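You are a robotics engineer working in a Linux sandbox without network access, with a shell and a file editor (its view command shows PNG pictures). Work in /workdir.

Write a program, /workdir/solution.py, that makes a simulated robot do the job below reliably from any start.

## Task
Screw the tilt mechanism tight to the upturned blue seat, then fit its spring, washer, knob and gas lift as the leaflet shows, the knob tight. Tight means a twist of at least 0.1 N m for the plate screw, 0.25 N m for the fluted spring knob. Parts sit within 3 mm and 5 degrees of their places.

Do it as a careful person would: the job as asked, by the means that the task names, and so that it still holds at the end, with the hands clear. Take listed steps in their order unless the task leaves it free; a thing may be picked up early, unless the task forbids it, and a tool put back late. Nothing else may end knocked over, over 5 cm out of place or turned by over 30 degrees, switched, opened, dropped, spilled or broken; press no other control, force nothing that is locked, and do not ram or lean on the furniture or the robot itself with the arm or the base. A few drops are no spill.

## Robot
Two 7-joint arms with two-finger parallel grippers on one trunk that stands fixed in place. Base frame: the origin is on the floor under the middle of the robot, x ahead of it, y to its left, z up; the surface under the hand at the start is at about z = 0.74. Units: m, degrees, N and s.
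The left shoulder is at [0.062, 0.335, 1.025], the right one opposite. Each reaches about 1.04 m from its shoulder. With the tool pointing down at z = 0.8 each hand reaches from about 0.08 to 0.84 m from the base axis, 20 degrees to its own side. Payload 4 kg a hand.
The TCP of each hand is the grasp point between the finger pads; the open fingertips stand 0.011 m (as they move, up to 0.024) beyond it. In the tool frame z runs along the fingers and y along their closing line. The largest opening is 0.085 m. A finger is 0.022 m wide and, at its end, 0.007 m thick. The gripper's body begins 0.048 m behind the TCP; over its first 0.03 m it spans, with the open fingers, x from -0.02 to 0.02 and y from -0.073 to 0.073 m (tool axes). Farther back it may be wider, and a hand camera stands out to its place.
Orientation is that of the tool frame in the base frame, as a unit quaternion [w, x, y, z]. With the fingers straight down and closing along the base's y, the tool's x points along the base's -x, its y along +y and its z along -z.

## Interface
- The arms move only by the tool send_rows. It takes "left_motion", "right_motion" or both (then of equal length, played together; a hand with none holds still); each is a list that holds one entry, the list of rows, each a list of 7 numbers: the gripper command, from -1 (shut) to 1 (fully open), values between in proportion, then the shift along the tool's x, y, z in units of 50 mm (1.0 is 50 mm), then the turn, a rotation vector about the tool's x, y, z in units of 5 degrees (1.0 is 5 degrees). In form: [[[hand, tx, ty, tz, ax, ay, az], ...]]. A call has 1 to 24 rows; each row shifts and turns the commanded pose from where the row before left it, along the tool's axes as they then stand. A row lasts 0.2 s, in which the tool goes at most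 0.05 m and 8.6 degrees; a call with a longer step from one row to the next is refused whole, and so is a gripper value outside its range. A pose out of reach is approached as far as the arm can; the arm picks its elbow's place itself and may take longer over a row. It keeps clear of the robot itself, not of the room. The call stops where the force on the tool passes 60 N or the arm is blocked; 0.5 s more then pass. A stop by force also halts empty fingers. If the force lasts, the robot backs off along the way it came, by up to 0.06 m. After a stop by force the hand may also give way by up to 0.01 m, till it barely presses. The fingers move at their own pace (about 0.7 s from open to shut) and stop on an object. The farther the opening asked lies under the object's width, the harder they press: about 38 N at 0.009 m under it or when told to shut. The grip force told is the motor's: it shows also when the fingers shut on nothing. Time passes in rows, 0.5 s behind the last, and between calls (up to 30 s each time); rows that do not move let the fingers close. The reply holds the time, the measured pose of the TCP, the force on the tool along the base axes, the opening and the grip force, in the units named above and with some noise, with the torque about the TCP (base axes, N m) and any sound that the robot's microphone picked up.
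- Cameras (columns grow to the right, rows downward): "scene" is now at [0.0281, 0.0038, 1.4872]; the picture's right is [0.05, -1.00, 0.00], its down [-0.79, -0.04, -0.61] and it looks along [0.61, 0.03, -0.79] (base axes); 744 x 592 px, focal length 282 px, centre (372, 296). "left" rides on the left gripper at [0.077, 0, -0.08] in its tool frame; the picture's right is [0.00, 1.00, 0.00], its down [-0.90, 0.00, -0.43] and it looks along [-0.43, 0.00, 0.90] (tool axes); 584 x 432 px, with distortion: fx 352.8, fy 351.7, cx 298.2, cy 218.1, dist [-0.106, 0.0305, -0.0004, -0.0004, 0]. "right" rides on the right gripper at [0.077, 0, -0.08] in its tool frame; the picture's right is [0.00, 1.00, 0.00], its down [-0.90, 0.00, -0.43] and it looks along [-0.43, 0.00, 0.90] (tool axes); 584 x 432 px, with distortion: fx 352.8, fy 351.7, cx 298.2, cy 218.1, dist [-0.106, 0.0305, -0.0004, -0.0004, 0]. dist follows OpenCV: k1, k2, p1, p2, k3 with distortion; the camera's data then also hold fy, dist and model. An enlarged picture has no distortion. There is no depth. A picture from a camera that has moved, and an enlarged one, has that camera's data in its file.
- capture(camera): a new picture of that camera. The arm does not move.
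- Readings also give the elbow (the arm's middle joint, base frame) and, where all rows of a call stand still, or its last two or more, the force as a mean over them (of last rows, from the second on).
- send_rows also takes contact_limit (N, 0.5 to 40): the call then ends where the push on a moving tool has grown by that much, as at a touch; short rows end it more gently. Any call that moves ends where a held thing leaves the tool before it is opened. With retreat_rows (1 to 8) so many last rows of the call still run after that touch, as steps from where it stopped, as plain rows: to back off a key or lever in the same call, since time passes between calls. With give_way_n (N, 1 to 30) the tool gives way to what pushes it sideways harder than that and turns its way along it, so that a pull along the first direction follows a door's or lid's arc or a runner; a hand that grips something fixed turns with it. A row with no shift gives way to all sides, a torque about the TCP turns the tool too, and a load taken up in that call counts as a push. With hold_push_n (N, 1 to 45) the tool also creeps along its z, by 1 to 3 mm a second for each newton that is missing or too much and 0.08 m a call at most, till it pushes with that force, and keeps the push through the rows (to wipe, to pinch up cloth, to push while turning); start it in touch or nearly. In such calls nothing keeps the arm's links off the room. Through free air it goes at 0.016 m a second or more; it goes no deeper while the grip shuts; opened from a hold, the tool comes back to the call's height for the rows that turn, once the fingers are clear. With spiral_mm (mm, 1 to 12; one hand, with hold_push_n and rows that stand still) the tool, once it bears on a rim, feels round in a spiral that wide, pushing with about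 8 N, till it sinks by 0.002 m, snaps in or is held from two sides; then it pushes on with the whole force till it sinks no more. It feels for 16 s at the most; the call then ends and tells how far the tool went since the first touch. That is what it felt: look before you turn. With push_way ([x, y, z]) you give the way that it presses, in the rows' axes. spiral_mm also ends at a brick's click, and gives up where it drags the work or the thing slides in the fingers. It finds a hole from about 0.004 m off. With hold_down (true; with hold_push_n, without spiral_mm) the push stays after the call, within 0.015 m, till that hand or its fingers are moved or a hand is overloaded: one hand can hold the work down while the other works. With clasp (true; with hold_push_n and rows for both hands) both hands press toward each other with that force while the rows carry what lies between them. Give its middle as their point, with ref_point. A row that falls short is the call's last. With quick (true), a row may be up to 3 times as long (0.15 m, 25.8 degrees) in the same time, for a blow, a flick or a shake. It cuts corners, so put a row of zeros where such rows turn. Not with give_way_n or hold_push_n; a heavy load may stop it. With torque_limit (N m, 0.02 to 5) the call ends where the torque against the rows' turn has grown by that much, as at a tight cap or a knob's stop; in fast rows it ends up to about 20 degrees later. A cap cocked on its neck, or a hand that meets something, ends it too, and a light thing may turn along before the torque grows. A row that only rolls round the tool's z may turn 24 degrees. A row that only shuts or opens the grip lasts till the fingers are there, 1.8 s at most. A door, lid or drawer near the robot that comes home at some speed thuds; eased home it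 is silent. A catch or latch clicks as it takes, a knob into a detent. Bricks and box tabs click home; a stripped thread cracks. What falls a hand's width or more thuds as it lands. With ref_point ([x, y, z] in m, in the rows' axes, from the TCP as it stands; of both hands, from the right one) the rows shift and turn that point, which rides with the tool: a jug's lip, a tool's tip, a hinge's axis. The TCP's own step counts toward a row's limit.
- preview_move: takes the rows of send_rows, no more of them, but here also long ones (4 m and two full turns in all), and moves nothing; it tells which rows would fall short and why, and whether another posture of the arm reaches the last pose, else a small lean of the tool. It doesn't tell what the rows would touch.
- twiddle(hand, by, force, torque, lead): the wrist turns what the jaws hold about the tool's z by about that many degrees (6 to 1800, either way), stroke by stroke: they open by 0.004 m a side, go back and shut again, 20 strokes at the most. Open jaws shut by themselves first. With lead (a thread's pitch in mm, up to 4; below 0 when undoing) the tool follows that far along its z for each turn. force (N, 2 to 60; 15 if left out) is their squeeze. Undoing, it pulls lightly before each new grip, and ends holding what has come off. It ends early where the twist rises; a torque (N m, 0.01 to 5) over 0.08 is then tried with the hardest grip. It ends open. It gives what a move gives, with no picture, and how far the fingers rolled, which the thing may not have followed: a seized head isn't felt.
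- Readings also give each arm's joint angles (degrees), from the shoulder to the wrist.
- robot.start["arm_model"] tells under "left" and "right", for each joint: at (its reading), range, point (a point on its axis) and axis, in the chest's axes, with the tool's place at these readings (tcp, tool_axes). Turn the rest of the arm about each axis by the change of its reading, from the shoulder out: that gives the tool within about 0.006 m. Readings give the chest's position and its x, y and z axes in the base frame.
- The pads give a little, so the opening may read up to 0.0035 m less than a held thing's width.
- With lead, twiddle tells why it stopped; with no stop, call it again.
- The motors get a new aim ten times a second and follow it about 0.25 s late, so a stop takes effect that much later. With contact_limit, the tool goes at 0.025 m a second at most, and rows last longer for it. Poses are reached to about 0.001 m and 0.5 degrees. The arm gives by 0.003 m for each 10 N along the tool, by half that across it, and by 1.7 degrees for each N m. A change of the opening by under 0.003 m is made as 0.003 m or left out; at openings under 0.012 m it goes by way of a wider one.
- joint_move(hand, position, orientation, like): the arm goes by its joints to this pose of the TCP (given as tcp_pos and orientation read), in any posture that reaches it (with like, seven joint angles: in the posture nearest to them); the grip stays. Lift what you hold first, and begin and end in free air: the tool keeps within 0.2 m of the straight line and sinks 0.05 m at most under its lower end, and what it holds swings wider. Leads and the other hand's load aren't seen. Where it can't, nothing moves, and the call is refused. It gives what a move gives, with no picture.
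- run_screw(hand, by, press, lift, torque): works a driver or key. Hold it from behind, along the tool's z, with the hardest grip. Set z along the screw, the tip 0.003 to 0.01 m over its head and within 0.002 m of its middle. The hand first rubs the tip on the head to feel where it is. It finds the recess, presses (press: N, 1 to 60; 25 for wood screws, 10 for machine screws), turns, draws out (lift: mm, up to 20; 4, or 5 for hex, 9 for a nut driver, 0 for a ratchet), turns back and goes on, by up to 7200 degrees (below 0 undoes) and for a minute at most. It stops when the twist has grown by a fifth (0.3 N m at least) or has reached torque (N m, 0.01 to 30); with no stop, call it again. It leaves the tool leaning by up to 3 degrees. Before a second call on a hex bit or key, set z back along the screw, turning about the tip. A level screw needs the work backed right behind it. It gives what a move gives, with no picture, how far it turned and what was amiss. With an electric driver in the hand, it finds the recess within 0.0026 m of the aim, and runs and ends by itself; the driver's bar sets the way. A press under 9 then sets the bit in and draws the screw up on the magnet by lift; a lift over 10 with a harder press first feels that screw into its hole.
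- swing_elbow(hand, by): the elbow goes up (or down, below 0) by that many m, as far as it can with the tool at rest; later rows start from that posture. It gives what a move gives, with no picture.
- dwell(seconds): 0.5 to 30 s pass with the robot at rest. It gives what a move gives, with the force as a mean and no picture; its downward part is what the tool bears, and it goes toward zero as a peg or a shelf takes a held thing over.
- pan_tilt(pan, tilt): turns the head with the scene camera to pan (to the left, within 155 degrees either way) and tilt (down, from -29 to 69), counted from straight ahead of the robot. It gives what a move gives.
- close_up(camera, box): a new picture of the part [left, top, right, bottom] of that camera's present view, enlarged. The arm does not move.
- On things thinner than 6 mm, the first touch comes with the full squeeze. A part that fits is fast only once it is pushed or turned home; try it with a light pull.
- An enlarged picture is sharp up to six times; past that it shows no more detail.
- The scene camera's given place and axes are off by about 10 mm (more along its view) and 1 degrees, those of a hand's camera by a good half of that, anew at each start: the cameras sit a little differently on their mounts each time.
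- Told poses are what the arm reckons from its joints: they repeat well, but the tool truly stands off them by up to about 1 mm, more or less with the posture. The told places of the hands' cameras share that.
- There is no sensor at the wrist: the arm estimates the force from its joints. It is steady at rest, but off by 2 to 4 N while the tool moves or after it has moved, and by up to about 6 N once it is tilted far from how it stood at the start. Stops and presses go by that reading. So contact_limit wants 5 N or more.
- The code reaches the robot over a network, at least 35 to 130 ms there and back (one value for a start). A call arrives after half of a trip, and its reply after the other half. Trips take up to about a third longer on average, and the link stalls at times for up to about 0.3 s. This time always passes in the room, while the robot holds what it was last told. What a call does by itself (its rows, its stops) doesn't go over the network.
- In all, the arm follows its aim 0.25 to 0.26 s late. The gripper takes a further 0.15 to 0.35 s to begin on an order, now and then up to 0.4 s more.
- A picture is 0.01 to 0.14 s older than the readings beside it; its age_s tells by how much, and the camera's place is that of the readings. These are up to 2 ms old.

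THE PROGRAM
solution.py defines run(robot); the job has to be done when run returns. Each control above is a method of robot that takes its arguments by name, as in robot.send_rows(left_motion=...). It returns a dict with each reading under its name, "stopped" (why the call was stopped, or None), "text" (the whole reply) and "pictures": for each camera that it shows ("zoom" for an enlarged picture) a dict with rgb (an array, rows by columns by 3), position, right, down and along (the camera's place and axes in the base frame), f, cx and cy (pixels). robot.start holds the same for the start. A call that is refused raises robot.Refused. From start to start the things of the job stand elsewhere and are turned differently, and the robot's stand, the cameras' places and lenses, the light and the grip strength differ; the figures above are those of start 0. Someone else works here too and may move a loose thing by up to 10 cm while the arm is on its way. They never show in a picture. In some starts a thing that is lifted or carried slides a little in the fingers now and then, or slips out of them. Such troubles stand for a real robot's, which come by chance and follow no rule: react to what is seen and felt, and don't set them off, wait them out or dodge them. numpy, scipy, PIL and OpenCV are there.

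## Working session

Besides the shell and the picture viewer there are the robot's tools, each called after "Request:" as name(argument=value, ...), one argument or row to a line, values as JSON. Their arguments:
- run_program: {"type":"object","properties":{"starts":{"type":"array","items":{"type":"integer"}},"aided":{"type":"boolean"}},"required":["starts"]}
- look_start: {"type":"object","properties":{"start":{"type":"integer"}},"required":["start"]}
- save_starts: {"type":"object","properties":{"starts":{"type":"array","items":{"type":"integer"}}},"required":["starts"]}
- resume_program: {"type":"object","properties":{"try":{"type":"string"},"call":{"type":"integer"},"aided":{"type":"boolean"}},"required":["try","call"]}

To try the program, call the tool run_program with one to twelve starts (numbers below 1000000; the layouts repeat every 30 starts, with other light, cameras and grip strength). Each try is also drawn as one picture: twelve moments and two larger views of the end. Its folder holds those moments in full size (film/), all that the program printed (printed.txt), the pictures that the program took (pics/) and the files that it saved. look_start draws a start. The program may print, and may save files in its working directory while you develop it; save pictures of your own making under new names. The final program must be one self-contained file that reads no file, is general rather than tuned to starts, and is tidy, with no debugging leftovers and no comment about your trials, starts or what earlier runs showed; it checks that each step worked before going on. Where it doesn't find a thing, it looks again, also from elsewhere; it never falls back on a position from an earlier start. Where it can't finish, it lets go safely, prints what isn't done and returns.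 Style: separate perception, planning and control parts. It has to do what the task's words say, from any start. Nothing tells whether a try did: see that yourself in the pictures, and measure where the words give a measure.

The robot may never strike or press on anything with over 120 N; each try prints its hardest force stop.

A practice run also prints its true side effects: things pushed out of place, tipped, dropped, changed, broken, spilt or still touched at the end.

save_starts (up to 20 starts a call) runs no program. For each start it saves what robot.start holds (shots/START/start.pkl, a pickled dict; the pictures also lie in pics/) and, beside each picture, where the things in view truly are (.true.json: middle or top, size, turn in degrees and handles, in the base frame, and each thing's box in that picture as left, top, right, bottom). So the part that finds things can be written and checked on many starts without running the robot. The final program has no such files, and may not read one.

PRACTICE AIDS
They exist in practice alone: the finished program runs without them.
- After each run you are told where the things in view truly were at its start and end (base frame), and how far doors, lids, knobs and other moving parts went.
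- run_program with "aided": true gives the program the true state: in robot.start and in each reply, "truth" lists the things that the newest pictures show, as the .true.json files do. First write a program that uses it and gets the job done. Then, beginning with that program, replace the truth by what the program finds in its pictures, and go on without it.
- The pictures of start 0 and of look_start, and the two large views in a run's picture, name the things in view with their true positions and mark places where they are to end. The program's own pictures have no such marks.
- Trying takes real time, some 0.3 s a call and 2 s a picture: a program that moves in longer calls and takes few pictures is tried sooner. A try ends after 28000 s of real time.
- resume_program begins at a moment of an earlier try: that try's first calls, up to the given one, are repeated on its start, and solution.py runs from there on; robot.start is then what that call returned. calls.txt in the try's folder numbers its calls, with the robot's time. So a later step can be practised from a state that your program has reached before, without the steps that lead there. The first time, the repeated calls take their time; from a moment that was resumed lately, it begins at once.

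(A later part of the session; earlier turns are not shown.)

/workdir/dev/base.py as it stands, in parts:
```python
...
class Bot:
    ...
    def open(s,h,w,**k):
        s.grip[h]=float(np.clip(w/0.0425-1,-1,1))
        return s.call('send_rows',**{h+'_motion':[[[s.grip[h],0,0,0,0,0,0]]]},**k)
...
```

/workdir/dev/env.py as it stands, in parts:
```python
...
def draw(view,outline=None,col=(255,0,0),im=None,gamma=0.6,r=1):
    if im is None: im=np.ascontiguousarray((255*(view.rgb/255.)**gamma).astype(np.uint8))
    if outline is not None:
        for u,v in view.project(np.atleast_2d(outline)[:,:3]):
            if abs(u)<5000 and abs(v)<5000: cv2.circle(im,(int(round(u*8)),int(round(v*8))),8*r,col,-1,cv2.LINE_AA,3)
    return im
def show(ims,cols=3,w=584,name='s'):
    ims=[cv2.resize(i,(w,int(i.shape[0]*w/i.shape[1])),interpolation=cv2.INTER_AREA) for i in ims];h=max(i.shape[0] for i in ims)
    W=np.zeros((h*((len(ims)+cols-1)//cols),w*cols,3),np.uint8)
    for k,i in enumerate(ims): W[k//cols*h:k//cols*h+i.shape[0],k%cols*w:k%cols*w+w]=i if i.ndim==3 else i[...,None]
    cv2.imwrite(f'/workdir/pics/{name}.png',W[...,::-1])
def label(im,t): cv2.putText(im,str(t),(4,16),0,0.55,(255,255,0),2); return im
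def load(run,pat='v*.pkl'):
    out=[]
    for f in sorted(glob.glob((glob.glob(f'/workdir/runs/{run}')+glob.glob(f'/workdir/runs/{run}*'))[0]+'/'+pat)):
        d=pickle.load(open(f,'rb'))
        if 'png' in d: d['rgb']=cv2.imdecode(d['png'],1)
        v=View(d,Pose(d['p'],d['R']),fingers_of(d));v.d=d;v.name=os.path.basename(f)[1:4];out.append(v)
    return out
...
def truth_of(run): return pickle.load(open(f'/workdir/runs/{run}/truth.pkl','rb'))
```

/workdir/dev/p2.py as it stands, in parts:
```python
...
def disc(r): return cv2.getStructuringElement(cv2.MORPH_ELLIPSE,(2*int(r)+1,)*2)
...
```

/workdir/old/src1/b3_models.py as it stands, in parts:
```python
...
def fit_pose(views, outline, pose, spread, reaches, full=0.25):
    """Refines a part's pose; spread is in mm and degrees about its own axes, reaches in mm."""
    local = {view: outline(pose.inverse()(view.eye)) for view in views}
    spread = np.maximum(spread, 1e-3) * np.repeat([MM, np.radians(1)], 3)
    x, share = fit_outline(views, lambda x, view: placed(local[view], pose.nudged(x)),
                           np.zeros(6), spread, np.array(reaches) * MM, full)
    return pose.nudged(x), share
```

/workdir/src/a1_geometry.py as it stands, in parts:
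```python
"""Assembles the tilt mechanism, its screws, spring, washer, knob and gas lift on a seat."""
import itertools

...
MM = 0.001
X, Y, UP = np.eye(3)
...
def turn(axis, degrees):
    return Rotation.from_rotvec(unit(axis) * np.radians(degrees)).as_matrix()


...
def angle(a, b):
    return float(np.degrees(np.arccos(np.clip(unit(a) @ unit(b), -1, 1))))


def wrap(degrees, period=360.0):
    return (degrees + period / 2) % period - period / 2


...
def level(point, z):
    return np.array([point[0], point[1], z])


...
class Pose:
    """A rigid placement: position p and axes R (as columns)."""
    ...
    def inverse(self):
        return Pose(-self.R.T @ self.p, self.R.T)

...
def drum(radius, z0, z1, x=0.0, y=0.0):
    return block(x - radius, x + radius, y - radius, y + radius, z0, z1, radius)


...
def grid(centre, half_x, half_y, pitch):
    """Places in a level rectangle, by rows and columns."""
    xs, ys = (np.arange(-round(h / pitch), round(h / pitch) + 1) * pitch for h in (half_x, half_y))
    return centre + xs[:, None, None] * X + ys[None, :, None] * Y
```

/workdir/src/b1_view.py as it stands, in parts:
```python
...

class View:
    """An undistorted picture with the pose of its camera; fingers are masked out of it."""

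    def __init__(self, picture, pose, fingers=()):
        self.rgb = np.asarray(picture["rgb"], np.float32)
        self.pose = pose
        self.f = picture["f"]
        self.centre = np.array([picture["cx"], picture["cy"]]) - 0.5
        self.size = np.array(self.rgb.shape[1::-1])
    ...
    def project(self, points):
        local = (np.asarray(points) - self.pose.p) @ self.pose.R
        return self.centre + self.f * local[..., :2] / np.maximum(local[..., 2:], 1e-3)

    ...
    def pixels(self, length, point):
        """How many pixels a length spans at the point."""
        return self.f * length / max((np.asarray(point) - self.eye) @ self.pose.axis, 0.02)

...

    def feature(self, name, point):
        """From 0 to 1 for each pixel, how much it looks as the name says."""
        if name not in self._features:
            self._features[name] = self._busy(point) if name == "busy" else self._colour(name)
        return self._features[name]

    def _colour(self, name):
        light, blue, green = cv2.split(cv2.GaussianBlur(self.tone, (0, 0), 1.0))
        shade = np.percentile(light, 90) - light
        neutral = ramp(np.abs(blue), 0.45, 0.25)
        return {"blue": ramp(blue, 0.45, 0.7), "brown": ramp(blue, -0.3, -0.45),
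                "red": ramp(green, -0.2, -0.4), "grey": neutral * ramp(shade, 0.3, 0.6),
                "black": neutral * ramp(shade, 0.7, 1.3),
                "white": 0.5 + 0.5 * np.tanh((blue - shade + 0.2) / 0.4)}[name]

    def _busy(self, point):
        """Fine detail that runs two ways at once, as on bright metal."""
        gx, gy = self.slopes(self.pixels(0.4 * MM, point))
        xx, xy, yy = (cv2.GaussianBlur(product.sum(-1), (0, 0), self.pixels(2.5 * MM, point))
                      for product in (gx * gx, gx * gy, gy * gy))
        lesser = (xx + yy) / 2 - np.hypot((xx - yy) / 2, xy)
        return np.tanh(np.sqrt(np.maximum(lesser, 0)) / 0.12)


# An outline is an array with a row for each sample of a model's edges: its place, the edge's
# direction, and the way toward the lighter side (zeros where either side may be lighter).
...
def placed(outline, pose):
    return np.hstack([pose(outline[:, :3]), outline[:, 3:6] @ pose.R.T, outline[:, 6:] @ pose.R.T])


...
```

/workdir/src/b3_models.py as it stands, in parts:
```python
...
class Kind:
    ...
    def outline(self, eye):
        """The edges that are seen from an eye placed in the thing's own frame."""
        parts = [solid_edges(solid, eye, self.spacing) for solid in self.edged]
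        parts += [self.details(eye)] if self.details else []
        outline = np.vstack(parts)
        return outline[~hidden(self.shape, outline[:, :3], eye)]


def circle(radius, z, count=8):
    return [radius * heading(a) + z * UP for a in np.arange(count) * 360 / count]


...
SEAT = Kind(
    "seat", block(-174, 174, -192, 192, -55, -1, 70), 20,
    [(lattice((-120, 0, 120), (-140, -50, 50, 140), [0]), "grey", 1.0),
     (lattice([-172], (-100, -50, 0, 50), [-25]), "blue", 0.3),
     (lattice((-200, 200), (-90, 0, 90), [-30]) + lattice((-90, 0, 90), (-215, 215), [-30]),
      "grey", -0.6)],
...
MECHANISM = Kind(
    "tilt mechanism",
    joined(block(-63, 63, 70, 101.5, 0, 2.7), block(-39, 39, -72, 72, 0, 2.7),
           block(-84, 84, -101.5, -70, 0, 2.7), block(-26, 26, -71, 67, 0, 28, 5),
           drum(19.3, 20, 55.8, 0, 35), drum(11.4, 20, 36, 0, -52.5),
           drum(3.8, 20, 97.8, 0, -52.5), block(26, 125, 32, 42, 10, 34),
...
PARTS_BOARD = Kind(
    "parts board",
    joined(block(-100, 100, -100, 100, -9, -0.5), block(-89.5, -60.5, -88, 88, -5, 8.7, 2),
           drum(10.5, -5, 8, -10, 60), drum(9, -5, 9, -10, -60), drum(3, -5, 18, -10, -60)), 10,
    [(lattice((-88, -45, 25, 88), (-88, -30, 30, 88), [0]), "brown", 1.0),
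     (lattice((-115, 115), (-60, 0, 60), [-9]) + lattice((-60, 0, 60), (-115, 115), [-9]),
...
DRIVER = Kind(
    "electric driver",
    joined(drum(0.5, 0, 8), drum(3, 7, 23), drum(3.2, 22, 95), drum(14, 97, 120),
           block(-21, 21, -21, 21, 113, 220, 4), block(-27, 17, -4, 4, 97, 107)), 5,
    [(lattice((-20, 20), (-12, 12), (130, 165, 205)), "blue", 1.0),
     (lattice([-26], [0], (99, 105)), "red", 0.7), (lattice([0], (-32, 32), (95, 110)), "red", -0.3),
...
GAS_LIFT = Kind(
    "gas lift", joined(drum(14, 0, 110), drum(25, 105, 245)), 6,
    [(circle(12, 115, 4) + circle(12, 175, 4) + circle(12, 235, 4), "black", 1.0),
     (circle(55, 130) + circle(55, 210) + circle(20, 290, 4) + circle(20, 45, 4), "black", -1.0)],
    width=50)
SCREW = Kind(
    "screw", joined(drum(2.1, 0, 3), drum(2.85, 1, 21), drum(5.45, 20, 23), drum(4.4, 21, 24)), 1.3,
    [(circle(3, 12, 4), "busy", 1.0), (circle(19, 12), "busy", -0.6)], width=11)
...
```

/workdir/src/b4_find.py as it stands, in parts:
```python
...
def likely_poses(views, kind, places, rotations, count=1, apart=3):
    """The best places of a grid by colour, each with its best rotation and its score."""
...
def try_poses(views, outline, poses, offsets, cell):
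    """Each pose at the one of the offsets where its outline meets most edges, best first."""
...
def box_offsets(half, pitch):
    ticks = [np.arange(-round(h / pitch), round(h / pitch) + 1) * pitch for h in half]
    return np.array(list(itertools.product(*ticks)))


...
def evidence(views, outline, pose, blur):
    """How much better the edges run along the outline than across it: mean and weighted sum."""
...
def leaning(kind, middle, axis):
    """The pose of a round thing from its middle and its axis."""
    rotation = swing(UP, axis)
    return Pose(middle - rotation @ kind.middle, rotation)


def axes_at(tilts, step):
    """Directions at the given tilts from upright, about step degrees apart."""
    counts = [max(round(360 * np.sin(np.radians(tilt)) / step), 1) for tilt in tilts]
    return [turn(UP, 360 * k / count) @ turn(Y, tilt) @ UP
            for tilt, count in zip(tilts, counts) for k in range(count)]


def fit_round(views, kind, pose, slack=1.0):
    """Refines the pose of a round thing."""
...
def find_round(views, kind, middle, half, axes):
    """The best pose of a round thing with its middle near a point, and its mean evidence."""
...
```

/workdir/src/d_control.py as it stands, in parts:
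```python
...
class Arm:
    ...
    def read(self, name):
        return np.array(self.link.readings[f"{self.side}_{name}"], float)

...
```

View /workdir/pics/s.png

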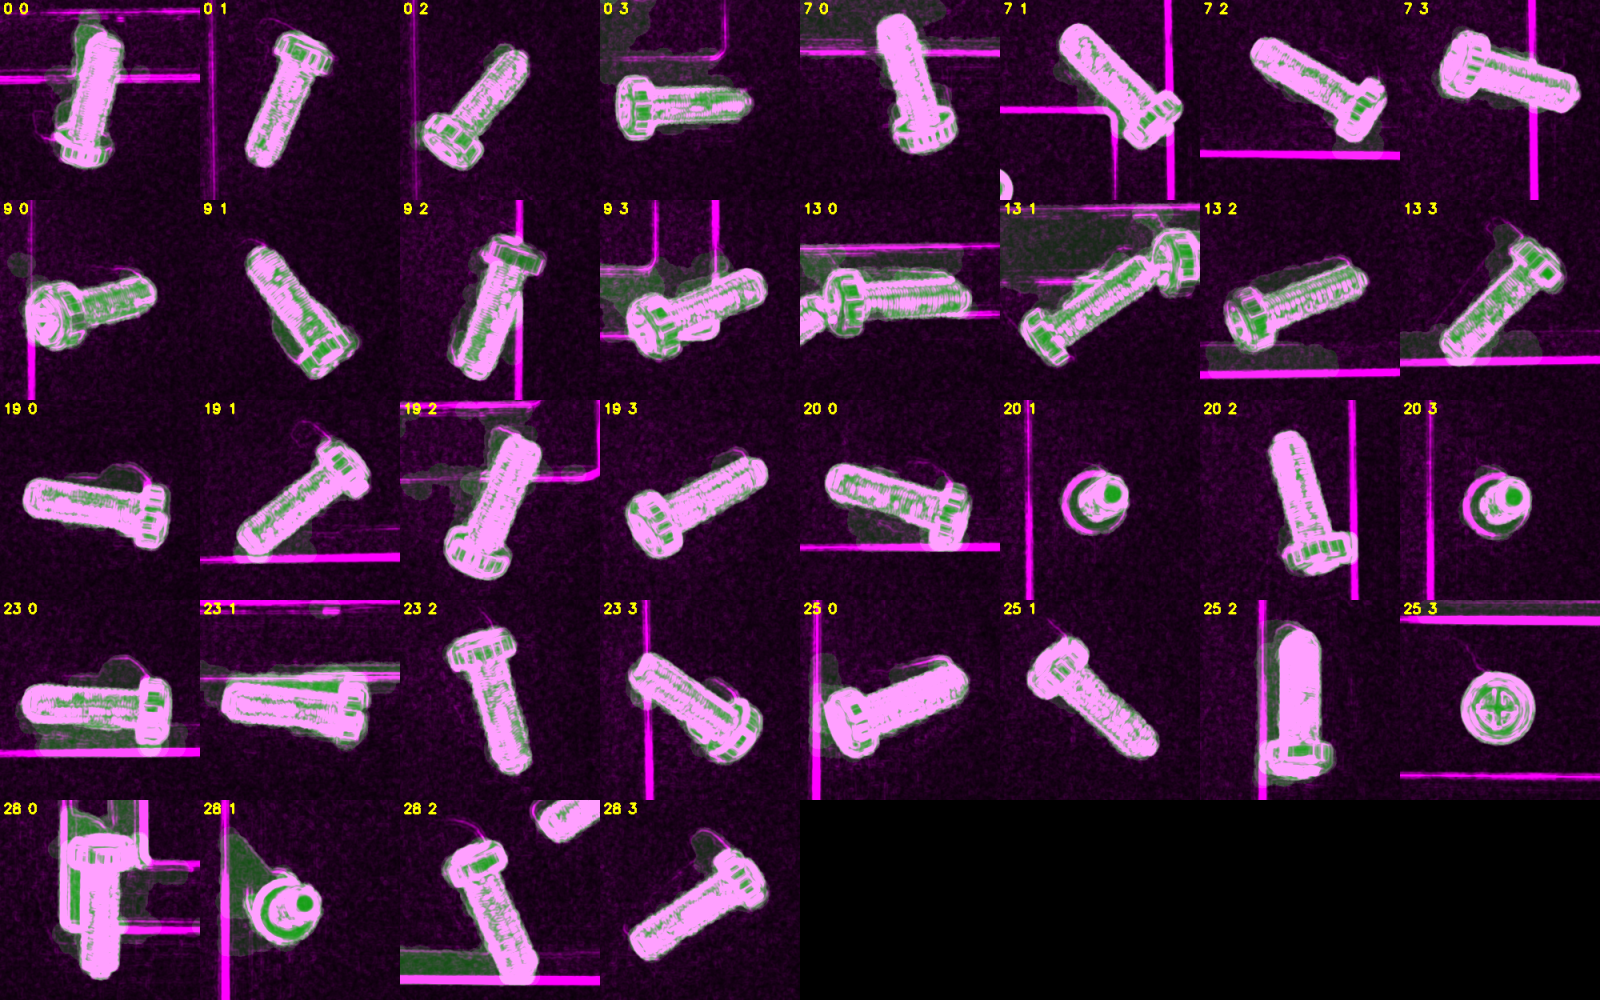

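```bash
cd /workdir && python3 - <<'E'
s=open('src/b1_view.py').read()
i=s.index('    def feature(self');j=s.index('    def _colour')
s=s[:i]+'''    def feature(self, name, point):
        """From 0 to 1 for each pixel, how much it looks as the name says."""
        if name not in self._features:
            self._features[name] = self._metal(point) if name == "metal" else self._colour(name)
        return self._features[name]

    def of_feature(self, name, point):
        """The same view with one feature for a picture."""
        view = copy.copy(self)
        view.tone, view._slopes = np.dstack([0.3 * self.feature(name, point)] * 3), {}
        return view

'''+s[j:]
i=s.index('    def _busy');j=s.index('# An outline is')
s=s[:i]+'''    def _metal(self, point):
        """Patches that are crowded with crisp detail, as threads and coils are."""
        detail = cv2.GaussianBlur(self.tone, (0, 0), 0.8) - cv2.GaussianBlur(self.tone, (0, 0), 1.6)
        power = sum(cv2.Sobel(detail, cv2.CV_32F, dx, 1 - dx) ** 2 for dx in (0, 1))
        crisp = np.sqrt((power[..., 0] + 0.5 * power[..., 1]) * np.exp(self.tone[..., 0]))
        crisp = cv2.GaussianBlur(crisp, (0, 0), 0.8)
        gap, core = (disc(self.pixels(size * MM, point)) for size in (0.4, 1.8))
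        masks = []
        for threshold in np.median(crisp) * np.array([2.6, 3.3, 4.2, 5.3]):
            mask = cv2.morphologyEx(np.uint8(crisp > threshold), cv2.MORPH_CLOSE, gap)
            mask = cv2.erode(np.uint8(ndimage.binary_fill_holes(mask)), disc(2))
            masks.append(cv2.morphologyEx(mask, cv2.MORPH_OPEN, core))
        return np.mean(masks, 0, np.float32)


'''+s[j:]
s=s.replace('''class View:''','''def disc(radius):
    return cv2.getStructuringElement(cv2.MORPH_ELLIPSE, (2 * round(radius) + 1,) * 2)


class View:''')
open('src/b1_view.py','w').write(s)
s=open('src/a1_geometry.py').read().replace('import itertools','import copy\nimport itertools');open('src/a1_geometry.py','w').write(s)
s=open('src/b3_models.py').read().replace('"busy"','"metal"');open('src/b3_models.py','w').write(s)
E
cat > dev/p1.py <<'E'
exec(open('/workdir/dev/env.py').read())
ims=[]
starts=[int(a) for a in sys.argv[1:]] or (3,9,13,19,20,23,25,28)
AX=axes_at([0,17,35,52,67,82,97,112,180],15)
for s in starts:
    V=load(f'022_start{s}');T=truth_of(f'022_start{s}');S=[v for v in V if v.d['tag']=='plate screw']
    for k,t in enumerate(T['plate screw']):
        W=S[2*k:2*k+2];c=np.array(t['centre']);t0=time.time()
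        M=[v.of_feature('metal',c) for v in W]
        p,q=find_round(M,SCREW,c+[.002,-.002,.001],[.005,.005,.005],AX)
        p2,sh=fit_pose(W,SCREW.outline,p,[.7,.7,.7,3,3,0],[.6,.45,.35],SCREW.middle)
        print(s,k,((p(SCREW.middle)-c)*1000).round(1),((p2(SCREW.middle)-c)*1000).round(1),'tilt',round(p.tilt),round(p2.tilt),t['tilt'],'q',round(q,2),round(sh,2),'%.1fs'%(time.time()-t0))
        v=W[0];ims.append(label(draw(v,placed(SCREW.outline(p2.inverse()(v.eye)),p2),gamma=0.8)[90:340,165:415].copy(),f'{s} {k}'))
show(ims,8,200)
E
python3 dev/p1.py
```

```text
3 0 [ 0.4  0.1 -1.4] [ 0.4  0.2 -1.1] tilt 70 70 82 q 0.35 0.33 1.1s
3 1 [-0.6 -0.2 -1. ] [-0.7 -0.3 -1.2] tilt 110 107 81 q 0.45 0.43 0.9s
3 2 [-0.4  0.4 -0.8] [-0.4  0.5 -1.1] tilt 1 2 0 q 0.54 0.57 1.0s
3 3 [ 0.1 -0.1 -0.8] [-0.1 -0.1 -0.5] tilt 51 53 54 q 0.47 0.56 1.0s
9 0 [-0.4 -0.1 -2. ] [-0.4 -0.1 -1.5] tilt 56 58 59 q 0.48 0.61 1.0s
9 1 [-1.   0.4 -3.2] [-1.1  0.4 -2.9] tilt 113 113 82 q 0.33 0.44 0.9s
9 2 [-0.7  0.5 -3.8] [-0.7  0.5 -3.5] tilt 110 110 81 q 0.36 0.38 1.2s
9 3 [-0.9  0.7 -5.6] [-0.9  0.5 -5.3] tilt 50 51 76 q 0.39 0.4 1.2s
13 0 [ 0.5 -0.1 -1.1] [ 0.4 -0.1 -0.9] tilt 82 82 81 q 0.38 0.4 1.0s
13 1 [-0.6  0.5 -1. ] [-0.5  0.6 -1.1] tilt 110 110 108 q 0.37 0.42 1.3s
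13 2 [ 0.2 -0.9 -1.1] [ 0.2 -1.  -1.6] tilt 64 65 81 q 0.37 0.38 1.3s
13 3 [-0.9  0.7 -0.4] [-0.9  0.5 -0.2] tilt 97 94 81 q 0.37 0.34 1.3s
19 0 [-0.6  0.4 -1.3] [-0.5  0.3 -0.1] tilt 81 81 82 q 0.45 0.59 1.3s
19 1 [-0.4 -0.2 -1.5] [-0.1 -0.4 -2.2] tilt 80 81 81 q 0.42 0.42 0.9s
19 2 [-0.6  0.   0.1] [-0.5 -0.  -0.7] tilt 115 114 112 q 0.5 0.48 0.9s
19 3 [ 0.2 -0.2  0.4] [ 0.3 -0.3  0.3] tilt 80 81 81 q 0.47 0.55 1.0s
20 0 [ 1.   0.  -2.1] [ 0.8  0.  -1.8] tilt 80 82 81 q 0.41 0.53 1.2s
20 1 [ 0.2 -0.1 -0.4] [ 0.4 -0.4 -0.9] tilt 179 179 180 q 0.38 0.6 1.4s
20 2 [ 0.4 -0.9  0.3] [ 0.4 -0.7  0.1] tilt 73 73 81 q 0.41 0.44 1.3s
20 3 [ 0.1 -0.6 -1.9] [-0.1 -0.6 -1.4] tilt 178 179 180 q 0.48 0.65 1.2s
23 0 [-1.2  0.4  0.1] [-1.2  0.5  0.3] tilt 77 78 81 q 0.47 0.37 1.0s
23 1 [-0.9  0.3 -3.4] [-0.7  0.2 -3.6] tilt 115 113 81 q 0.28 0.45 1.3s
23 2 [ 0.3  0.3 -1.6] [ 0.3  0.2 -1.8] tilt 80 80 82 q 0.45 0.56 1.3s
23 3 [-0.4  1.  -0.5] [-0.2  1.  -1.4] tilt 107 107 108 q 0.5 0.62 1.3s
25 0 [ 0.   0.  -0.4] [-0.2 -0.3  0.1] tilt 75 80 81 q 0.37 0.68 1.4s
25 1 [ 0.1  0.3 -1.1] [ 0.2  0.3 -0.8] tilt 75 78 81 q 0.48 0.45 1.4s
25 2 [-0.8  0.1 -1.6] [-0.7  0.  -1.6] tilt 55 54 81 q 0.35 0.32 1.3s
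25 3 [-1.8  1.8  0.3] [-1.7  1.7 -0.1] tilt 1 0 15 q 0.46 0.47 0.9s
28 0 [-0.3 -0.6 -1.7] [-0.5 -0.4 -1.4] tilt 82 83 76 q 0.35 0.37 1.1s
28 1 [-1.2  0.6 -1.2] [-1.1  0.8 -1.1] tilt 179 179 180 q 0.43 0.58 0.8s
28 2 [-2.   0.4 -0.1] [-2.   0.4 -0.2] tilt 101 99 81 q 0.41 0.34 1.1s
28 3 [-0.7  0.3 -0.8] [-0.6  0.1 -1.5] tilt 108 107 81 q 0.45 0.41 0.9s
```

```bash
cd /workdir && cat > dev/p3.py <<'E'
exec(open('/workdir/dev/env.py').read())
ims=[]
for s,k in ((3,1),(9,1),(28,3),(25,2),(13,2),(25,3)):
    V=load(f'022_start{s}');T=truth_of(f'022_start{s}');S=[v for v in V if v.d['tag']=='plate screw'];t=T['plate screw'][k]
    W=S[2*k:2*k+2];c=np.array(t['centre'])
    M=[v.of_feature('metal',c) for v in W]
    p,q=find_round(M,SCREW,c,[.003,.003,.001],axes_at([t['tilt']],8))
    for v,m in zip(W,M):
        im=draw(v,gamma=0.8);e=cv2.Canny(np.uint8(m.tone[...,0]>0.15)*255,50,100)>0
        im[e]=(0,255,0);im=cv2.resize(im[110:320,185:395],None,fx=2,fy=2,interpolation=cv2.INTER_CUBIC)
        for u in (v.project(placed(SCREW.outline(p.inverse()(v.eye)),p)[:,:3])-[185,110])*2+.5: cv2.circle(im,tuple(np.int32(u*8)),10,(255,0,0),-1,16,3)
        ims.append(label(im,f'{s} {k} {p.tilt:.0f}'))
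    print(((p(SCREW.middle)-c)*1000).round(1),t.get('size'))
show(ims,4,420)
E
python3 dev/p3.py
```

```text
[-0.6 -0.  -0.9] [0.011, 0.011, 0.024]
[-0.9  0.4 -1. ] [0.011, 0.011, 0.024]
[-0.9  0.5 -1.7] [0.011, 0.011, 0.024]
[-0.2 -0.1  1.6] [0.011, 0.011, 0.024]
[-0.  -0.2 -1.2] [0.011, 0.011, 0.024]
[-1.6 -1.1  1.6] [0.011, 0.011, 0.024]
```

View /workdir/pics/s.png

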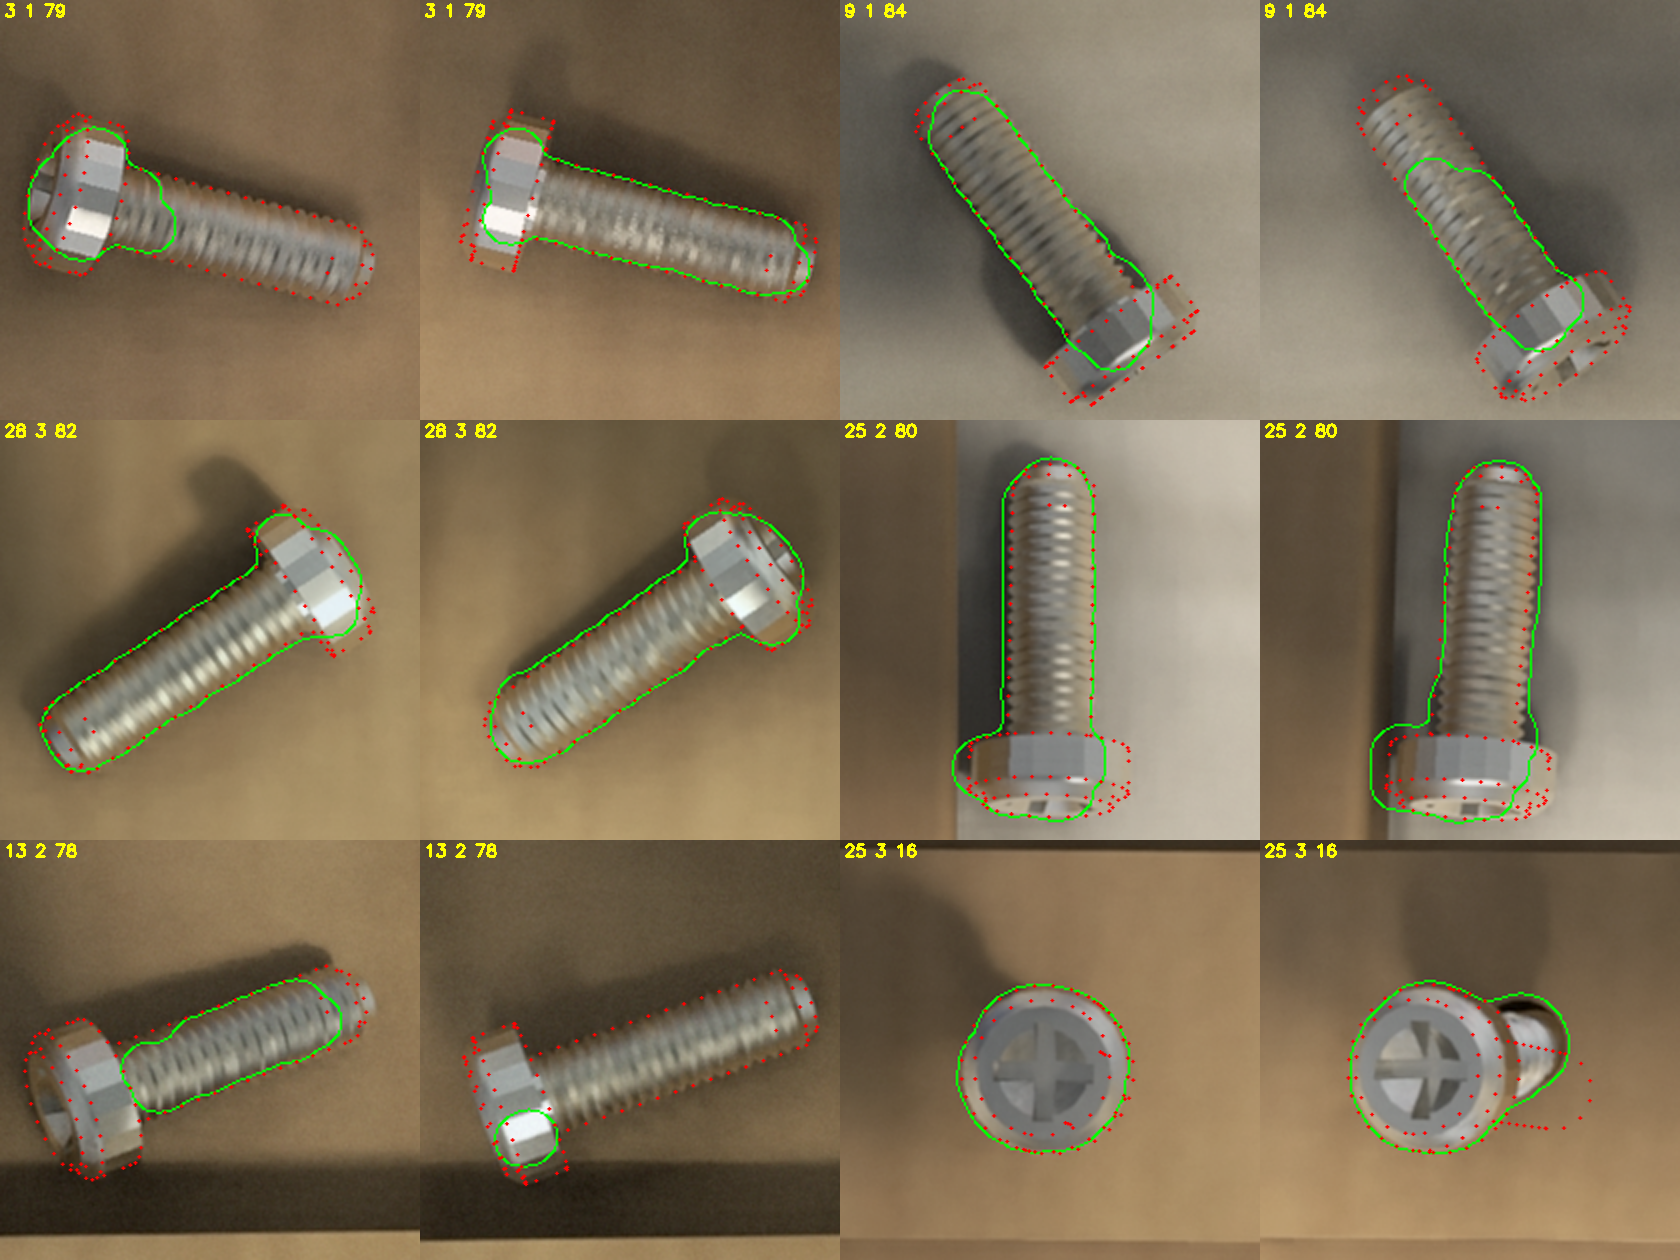

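```bash
cd /workdir && python3 - <<'E'
s=open('src/b1_view.py').read()
s=s.replace("(0, 0), 0.8) - cv2.GaussianBlur(self.tone, (0, 0), 1.6)","(0, 0), 1.0) - cv2.GaussianBlur(self.tone, (0, 0), 2.2)")
s=s.replace("[2.6, 3.3, 4.2, 5.3]","[2.1, 2.6, 3.2, 4.0]").replace("for size in (0.4, 1.8)","for size in (0.4, 1.5)")
s=s.replace("""            mask = cv2.erode(np.uint8(ndimage.binary_fill_holes(mask)), disc(2))
            masks.append(cv2.morphologyEx(mask, cv2.MORPH_OPEN, core))""","""            mask = cv2.morphologyEx(np.uint8(ndimage.binary_fill_holes(mask)), cv2.MORPH_OPEN, core)
            masks.append(cv2.erode(mask, disc(3)))""")
open('src/b1_view.py','w').write(s)
s=open('src/b3_models.py').read().replace('drum(4.4, 21, 24)','drum(3.6, 21, 24)').replace('drum(5.45, 20, 23)','drum(5.45, 20, 22.9)');open('src/b3_models.py','w').write(s)
E
cat > dev/p1.py <<'E'
exec(open('/workdir/dev/env.py').read())
ims=[]
starts=[int(a) for a in sys.argv[1:]] or (3,9,13,19,20,23,25,28)
AX=axes_at([0,17,35,52,67,82,97,112,180],15)
def fr(W,kind,middle,half,axes):
    M=[v.of_feature('metal',middle) for v in W]
    poses = try_poses(M, kind.outline, [leaning(kind, middle, axis) for axis in axes],box_offsets(half, 0.8 * kind.spacing), 0.8 * kind.spacing)
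    distinct = []
    for pose in poses:
        if len(distinct) < 6 and all(angle(pose.axis, other.axis) > 14 for other in distinct): distinct.append(pose)
    R=[]
    for p in distinct:
        p=fit_round(M,kind,p);p2,sh=fit_pose(W,SCREW.outline,p,[1.5,1.5,1.5,6,6,0],[.7,.7,.5,.5,.35],SCREW.middle)
        R.append((p2,evidence(M,kind.outline,p2,0.35*MM)[1],evidence(W,kind.outline,p2,0.15*MM)[1]))
    return R
for s in starts:
    V=load(f'022_start{s}');T=truth_of(f'022_start{s}');S=[v for v in V if v.d['tag']=='plate screw']
    for k,t in enumerate(T['plate screw']):
        W=S[2*k:2*k+2];c=np.array(t['centre']);t0=time.time()
        R=fr(W,SCREW,c+[.002,-.002,.001],[.005,.005,.005],AX);R.sort(key=lambda r:-r[1]-r[2]);p2=R[0][0]
        print(s,k,((p2(SCREW.middle)-c)*1000).round(1),t['tilt'],' '.join('%d:%.1f/%.1f'%(p.tilt,a,b) for p,a,b in R[:5]),'***' if abs(p2.tilt-t['tilt'])>7 else '')
E
time python3 dev/p1.py
```

```text
3 0 [-0.1 -0.2 -1.2] 82 80:6.6/7.0 113:6.2/5.6 70:6.4/4.5 60:5.8/5.0 103:5.5/5.1 
3 1 [-0.7 -0.  -0.8] 81 81:7.6/7.1 81:7.5/7.0 113:7.4/6.3 54:6.9/6.2 99:7.0/5.5 
3 2 [-0.5  0.6 -1. ] 0 1:7.3/6.7 9:7.1/6.6 13:7.2/6.5 15:6.9/6.5 6:7.1/6.3 
3 3 [-0.  -0.1 -0. ] 54 51:7.5/8.4 52:7.5/8.3 48:7.0/7.3 35:5.2/6.0 113:5.6/5.1 
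9 0 [-0.5  0.  -0.5] 59 57:7.7/7.3 58:7.7/6.9 45:6.8/5.6 116:6.4/5.2 101:6.1/4.9 
9 1 [-0.8  0.4 -1. ] 82 81:7.1/6.4 82:7.0/6.3 112:7.0/5.4 58:6.1/4.7 98:5.4/4.2 
9 2 [-1.   0.4 -0.8] 81 81:6.4/6.7 91:6.5/5.1 97:6.5/4.9 72:6.0/4.9 106:4.5/4.8 
9 3 [-0.9 -0.4 -1.1] 76 74:6.7/7.1 94:6.0/5.7 91:6.1/5.6 51:5.7/5.9 106:6.2/5.3 
13 0 [ 0.4 -0.1 -0.9] 81 81:6.5/6.4 52:6.1/5.9 119:6.3/5.6 73:6.1/5.4 91:5.9/5.4 
13 1 [-0.5  0.7 -1.3] 108 108:6.6/7.4 106:6.5/7.4 106:6.3/7.2 57:5.4/6.1 74:5.1/5.7 
13 2 [-0.1 -0.2 -0.1] 81 78:7.6/6.7 62:6.8/6.0 81:6.5/5.8 69:6.6/5.6 103:6.8/5.5 
13 3 [-0.7  0.4  0.6] 81 86:6.9/6.8 80:6.6/7.1 86:6.9/6.7 100:6.5/6.1 108:6.6/5.8 
19 0 [-0.5  0.3 -0.2] 82 80:7.6/7.2 84:7.3/6.6 119:7.2/6.3 52:7.0/6.3 51:7.0/6.2 
19 1 [ 0.  -0.6 -2.4] 81 78:6.9/7.1 108:6.8/6.4 53:6.6/6.2 103:6.7/6.0 84:6.2/6.1 
19 2 [-0.7  0.1 -0.5] 112 116:7.2/7.5 65:5.2/5.1 55:5.3/4.9 71:4.8/5.0 94:4.2/5.5 
19 3 [ 0.3 -0.2  0.2] 81 80:7.7/7.5 76:7.6/7.3 56:6.8/6.7 115:7.1/6.2 102:6.9/5.4 
20 0 [ 0.8  0.  -1.9] 81 81:7.1/8.1 76:7.3/7.6 113:6.5/6.6 91:6.5/6.3 60:5.8/6.3 
20 1 [ 0.4 -0.5 -0.6] 180 179:8.3/9.0 14:5.0/3.9 4:4.7/3.5 17:4.7/3.2 14:4.2/3.3 
20 2 [ 0.2 -0.6 -1.1] 81 80:7.2/8.0 80:7.1/8.0 108:6.7/5.8 97:6.7/5.8 67:6.5/5.7 
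20 3 [-0.3 -0.4 -1.3] 180 178:7.5/8.9 6:4.9/3.4 12:4.7/3.5 13:4.3/3.5 14:4.1/3.2 
23 0 [-0.9 -0.  -2.4] 81 74:6.6/7.6 119:6.6/7.0 92:6.7/6.4 63:6.4/6.2 100:6.5/5.7 
23 1 [-0.7 -0.3 -2.8] 81 76:4.3/7.2 114:4.5/6.4 100:4.3/4.3 34:3.5/4.7 108:3.9/4.3 
23 2 [ 0.5  0.3 -2. ] 82 79:7.3/6.9 80:7.2/6.8 81:7.0/6.5 94:6.9/4.7 56:6.2/5.2 
23 3 [-0.2  1.  -1.4] 108 106:7.4/7.7 106:7.2/7.5 110:7.3/6.8 85:6.0/5.1 71:5.7/4.6 
25 0 [-0.4  0.2 -1.1] 81 64:5.4/5.8 70:5.3/5.7 119:5.0/5.5 99:4.7/4.8 114:4.5/4.7 ***
25 1 [0.1 0.2 0.3] 81 79:7.1/6.4 72:6.9/5.9 107:6.9/5.5 55:6.0/6.0 47:6.3/5.6 
25 2 [-0.7 -0.1 -1.5] 81 109:5.2/5.5 67:5.1/5.4 111:5.1/5.3 89:4.9/4.8 56:4.4/4.6 ***
25 3 [0.6 0.2 0.5] 15 15:6.6/7.3 0:6.3/7.2 18:6.5/6.9 19:6.2/6.8 17:6.1/6.8 
28 0 [-0.9 -0.4 -0.9] 76 74:4.3/7.0 56:4.2/5.8 91:4.3/5.6 110:3.4/5.4 84:4.0/4.6 
28 1 [-1.3  0.5 -0.5] 180 178:5.3/7.6 12:3.5/3.6 18:3.8/3.1 23:3.9/2.8 18:3.7/2.7 
28 2 [-1.9  0.3 -0.5] 81 81:6.6/7.0 95:6.7/6.1 104:6.5/5.9 101:6.6/5.4 52:5.9/5.5 
28 3 [-0.8  0.3 -1.4] 81 80:6.8/6.8 77:6.6/6.3 107:7.3/5.4 53:6.4/6.0 98:7.1/4.8 
real	0m42.677s
user	0m41.810s
sys	0m0.661s
```

```bash
cd /workdir && cat > dev/p4.py <<'E'
exec(open('/workdir/dev/env.py').read())
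ims=[]
def tp(T):
    def g(n,off,z):
        if n not in T: return None
        t=T[n][0];R=turn(UP,wrap(t['yaw']+90));return Pose(level(np.array(t['centre'])+R@np.array(off),z),R)
    return {SEAT:g('blue task seat',[0,0,0],.795),MECHANISM:g('small tilt mechanism',[-.04,0,0],.749),PARTS_BOARD:g('knob board',[0,0,0],.749),DRIVER:g('electric cross screwdriver',[0,0,0],.746),GAS_LIFT:g('short gas lift',[0,0,0],.749)}
if __name__=='__main__':
  for s in (0,3,7,9,13,19,20,23,25,28):
    V=load(f'022_start{s}');T=tp(truth_of(f'022_start{s}'));v=V[1];im=draw(v,gamma=0.9);out=f'{s}:'
    for kind,z,yaws in ((SEAT,.795,[0]),(MECHANISM,.749,range(-30,31,10)),(PARTS_BOARD,.749,[-8,0,8]),(DRIVER,.746,[0]),(GAS_LIFT,.749,[0])):
        r=likely_poses([v],kind,grid(np.array([.68,.05,z]),.24,.66,.006),[turn(UP,y) for y in yaws],2,8);p=r[0][0]
        t=T[kind];out+=' %s %s %.2f/%.2f |'%(kind.name[:4],((p.p-t.p)[:2]*1000).round() if t else None,r[0][1],r[1][1])
        draw(v,p(kind.skin),im=im)
    print(out);ims.append(im)
  show(ims[:4],2,744)
E
time python3 dev/p4.py
```

```text
0: seat [ 8. -9.] 1.20/0.72 | tilt [-2. 24.] 1.00/0.47 | part [18.  9.] 0.94/0.75 | elec [24. 20.] 2.18/1.12 | gas  [-7. 11.] 0.85/0.50 |
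3: seat [ 26. -26.] 1.15/0.90 | tilt [10.  7.] 0.96/0.45 | part [  6. -13.] 1.00/0.73 | elec [20. -8.] 2.18/1.05 | gas  [11.  6.] 0.87/0.51 |
7: seat [ 8. -3.] 1.26/0.66 | tilt [ 10. -24.] 0.99/0.30 | part [ 12. -21.] 0.88/0.65 | elec [ 10. -10.] 2.05/1.00 | gas  [ 17. -13.] 0.81/0.57 |
9: seat [-9.  6.] 1.14/0.67 | tilt [-31.   9.] 0.93/0.40 | part [-11.   1.] 0.71/0.66 | elec [-9.  8.] 2.14/0.71 | gas  [-12.   2.] 0.79/0.64 |
13: seat [ 20. -31.] 1.14/0.67 | tilt [-3.  4.] 0.93/0.41 | part [-1. -5.] 0.94/0.71 | elec [  4. -14.] 2.30/0.99 | gas  [ 1. -7.] 0.86/0.47 |
19: seat [ -3. -22.] 1.24/0.65 | tilt [-8. 20.] 1.00/0.46 | part [ 7. -3.] 0.92/0.68 | elec [14.  2.] 2.07/1.09 | gas  [-11.  12.] 0.85/0.66 |
20: seat [-10.  27.] 1.14/0.68 | tilt [-20.  30.] 0.98/0.39 | part [-24.  39.] 0.84/0.72 | elec [-14.  38.] 2.10/1.11 | gas  [-31.  17.] 0.87/0.53 |
23: seat [ -2. -37.] 1.10/0.65 | tilt [ -5. -30.] 0.99/0.52 | part [ -4. -12.] 0.94/0.75 | elec [-3. -6.] 2.30/1.04 | gas  [-14. -24.] 0.84/0.54 |
25: seat [-28. -25.] 1.19/0.70 | tilt [-38. -34.] 0.95/0.42 | part [-30. -30.] 1.00/0.80 | elec [-26. -12.] 2.21/0.97 | gas  [-55. -29.] 0.86/0.49 |
28: seat [26. 29.] 1.23/0.68 | tilt [10. 26.] 0.93/0.38 | part [24. 12.] 0.91/0.65 | elec [21. 22.] 2.06/0.72 | gas  [41. 25.] 0.79/0.53 |
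real	0m8.421s
user	0m7.731s
sys	0m0.655s
```

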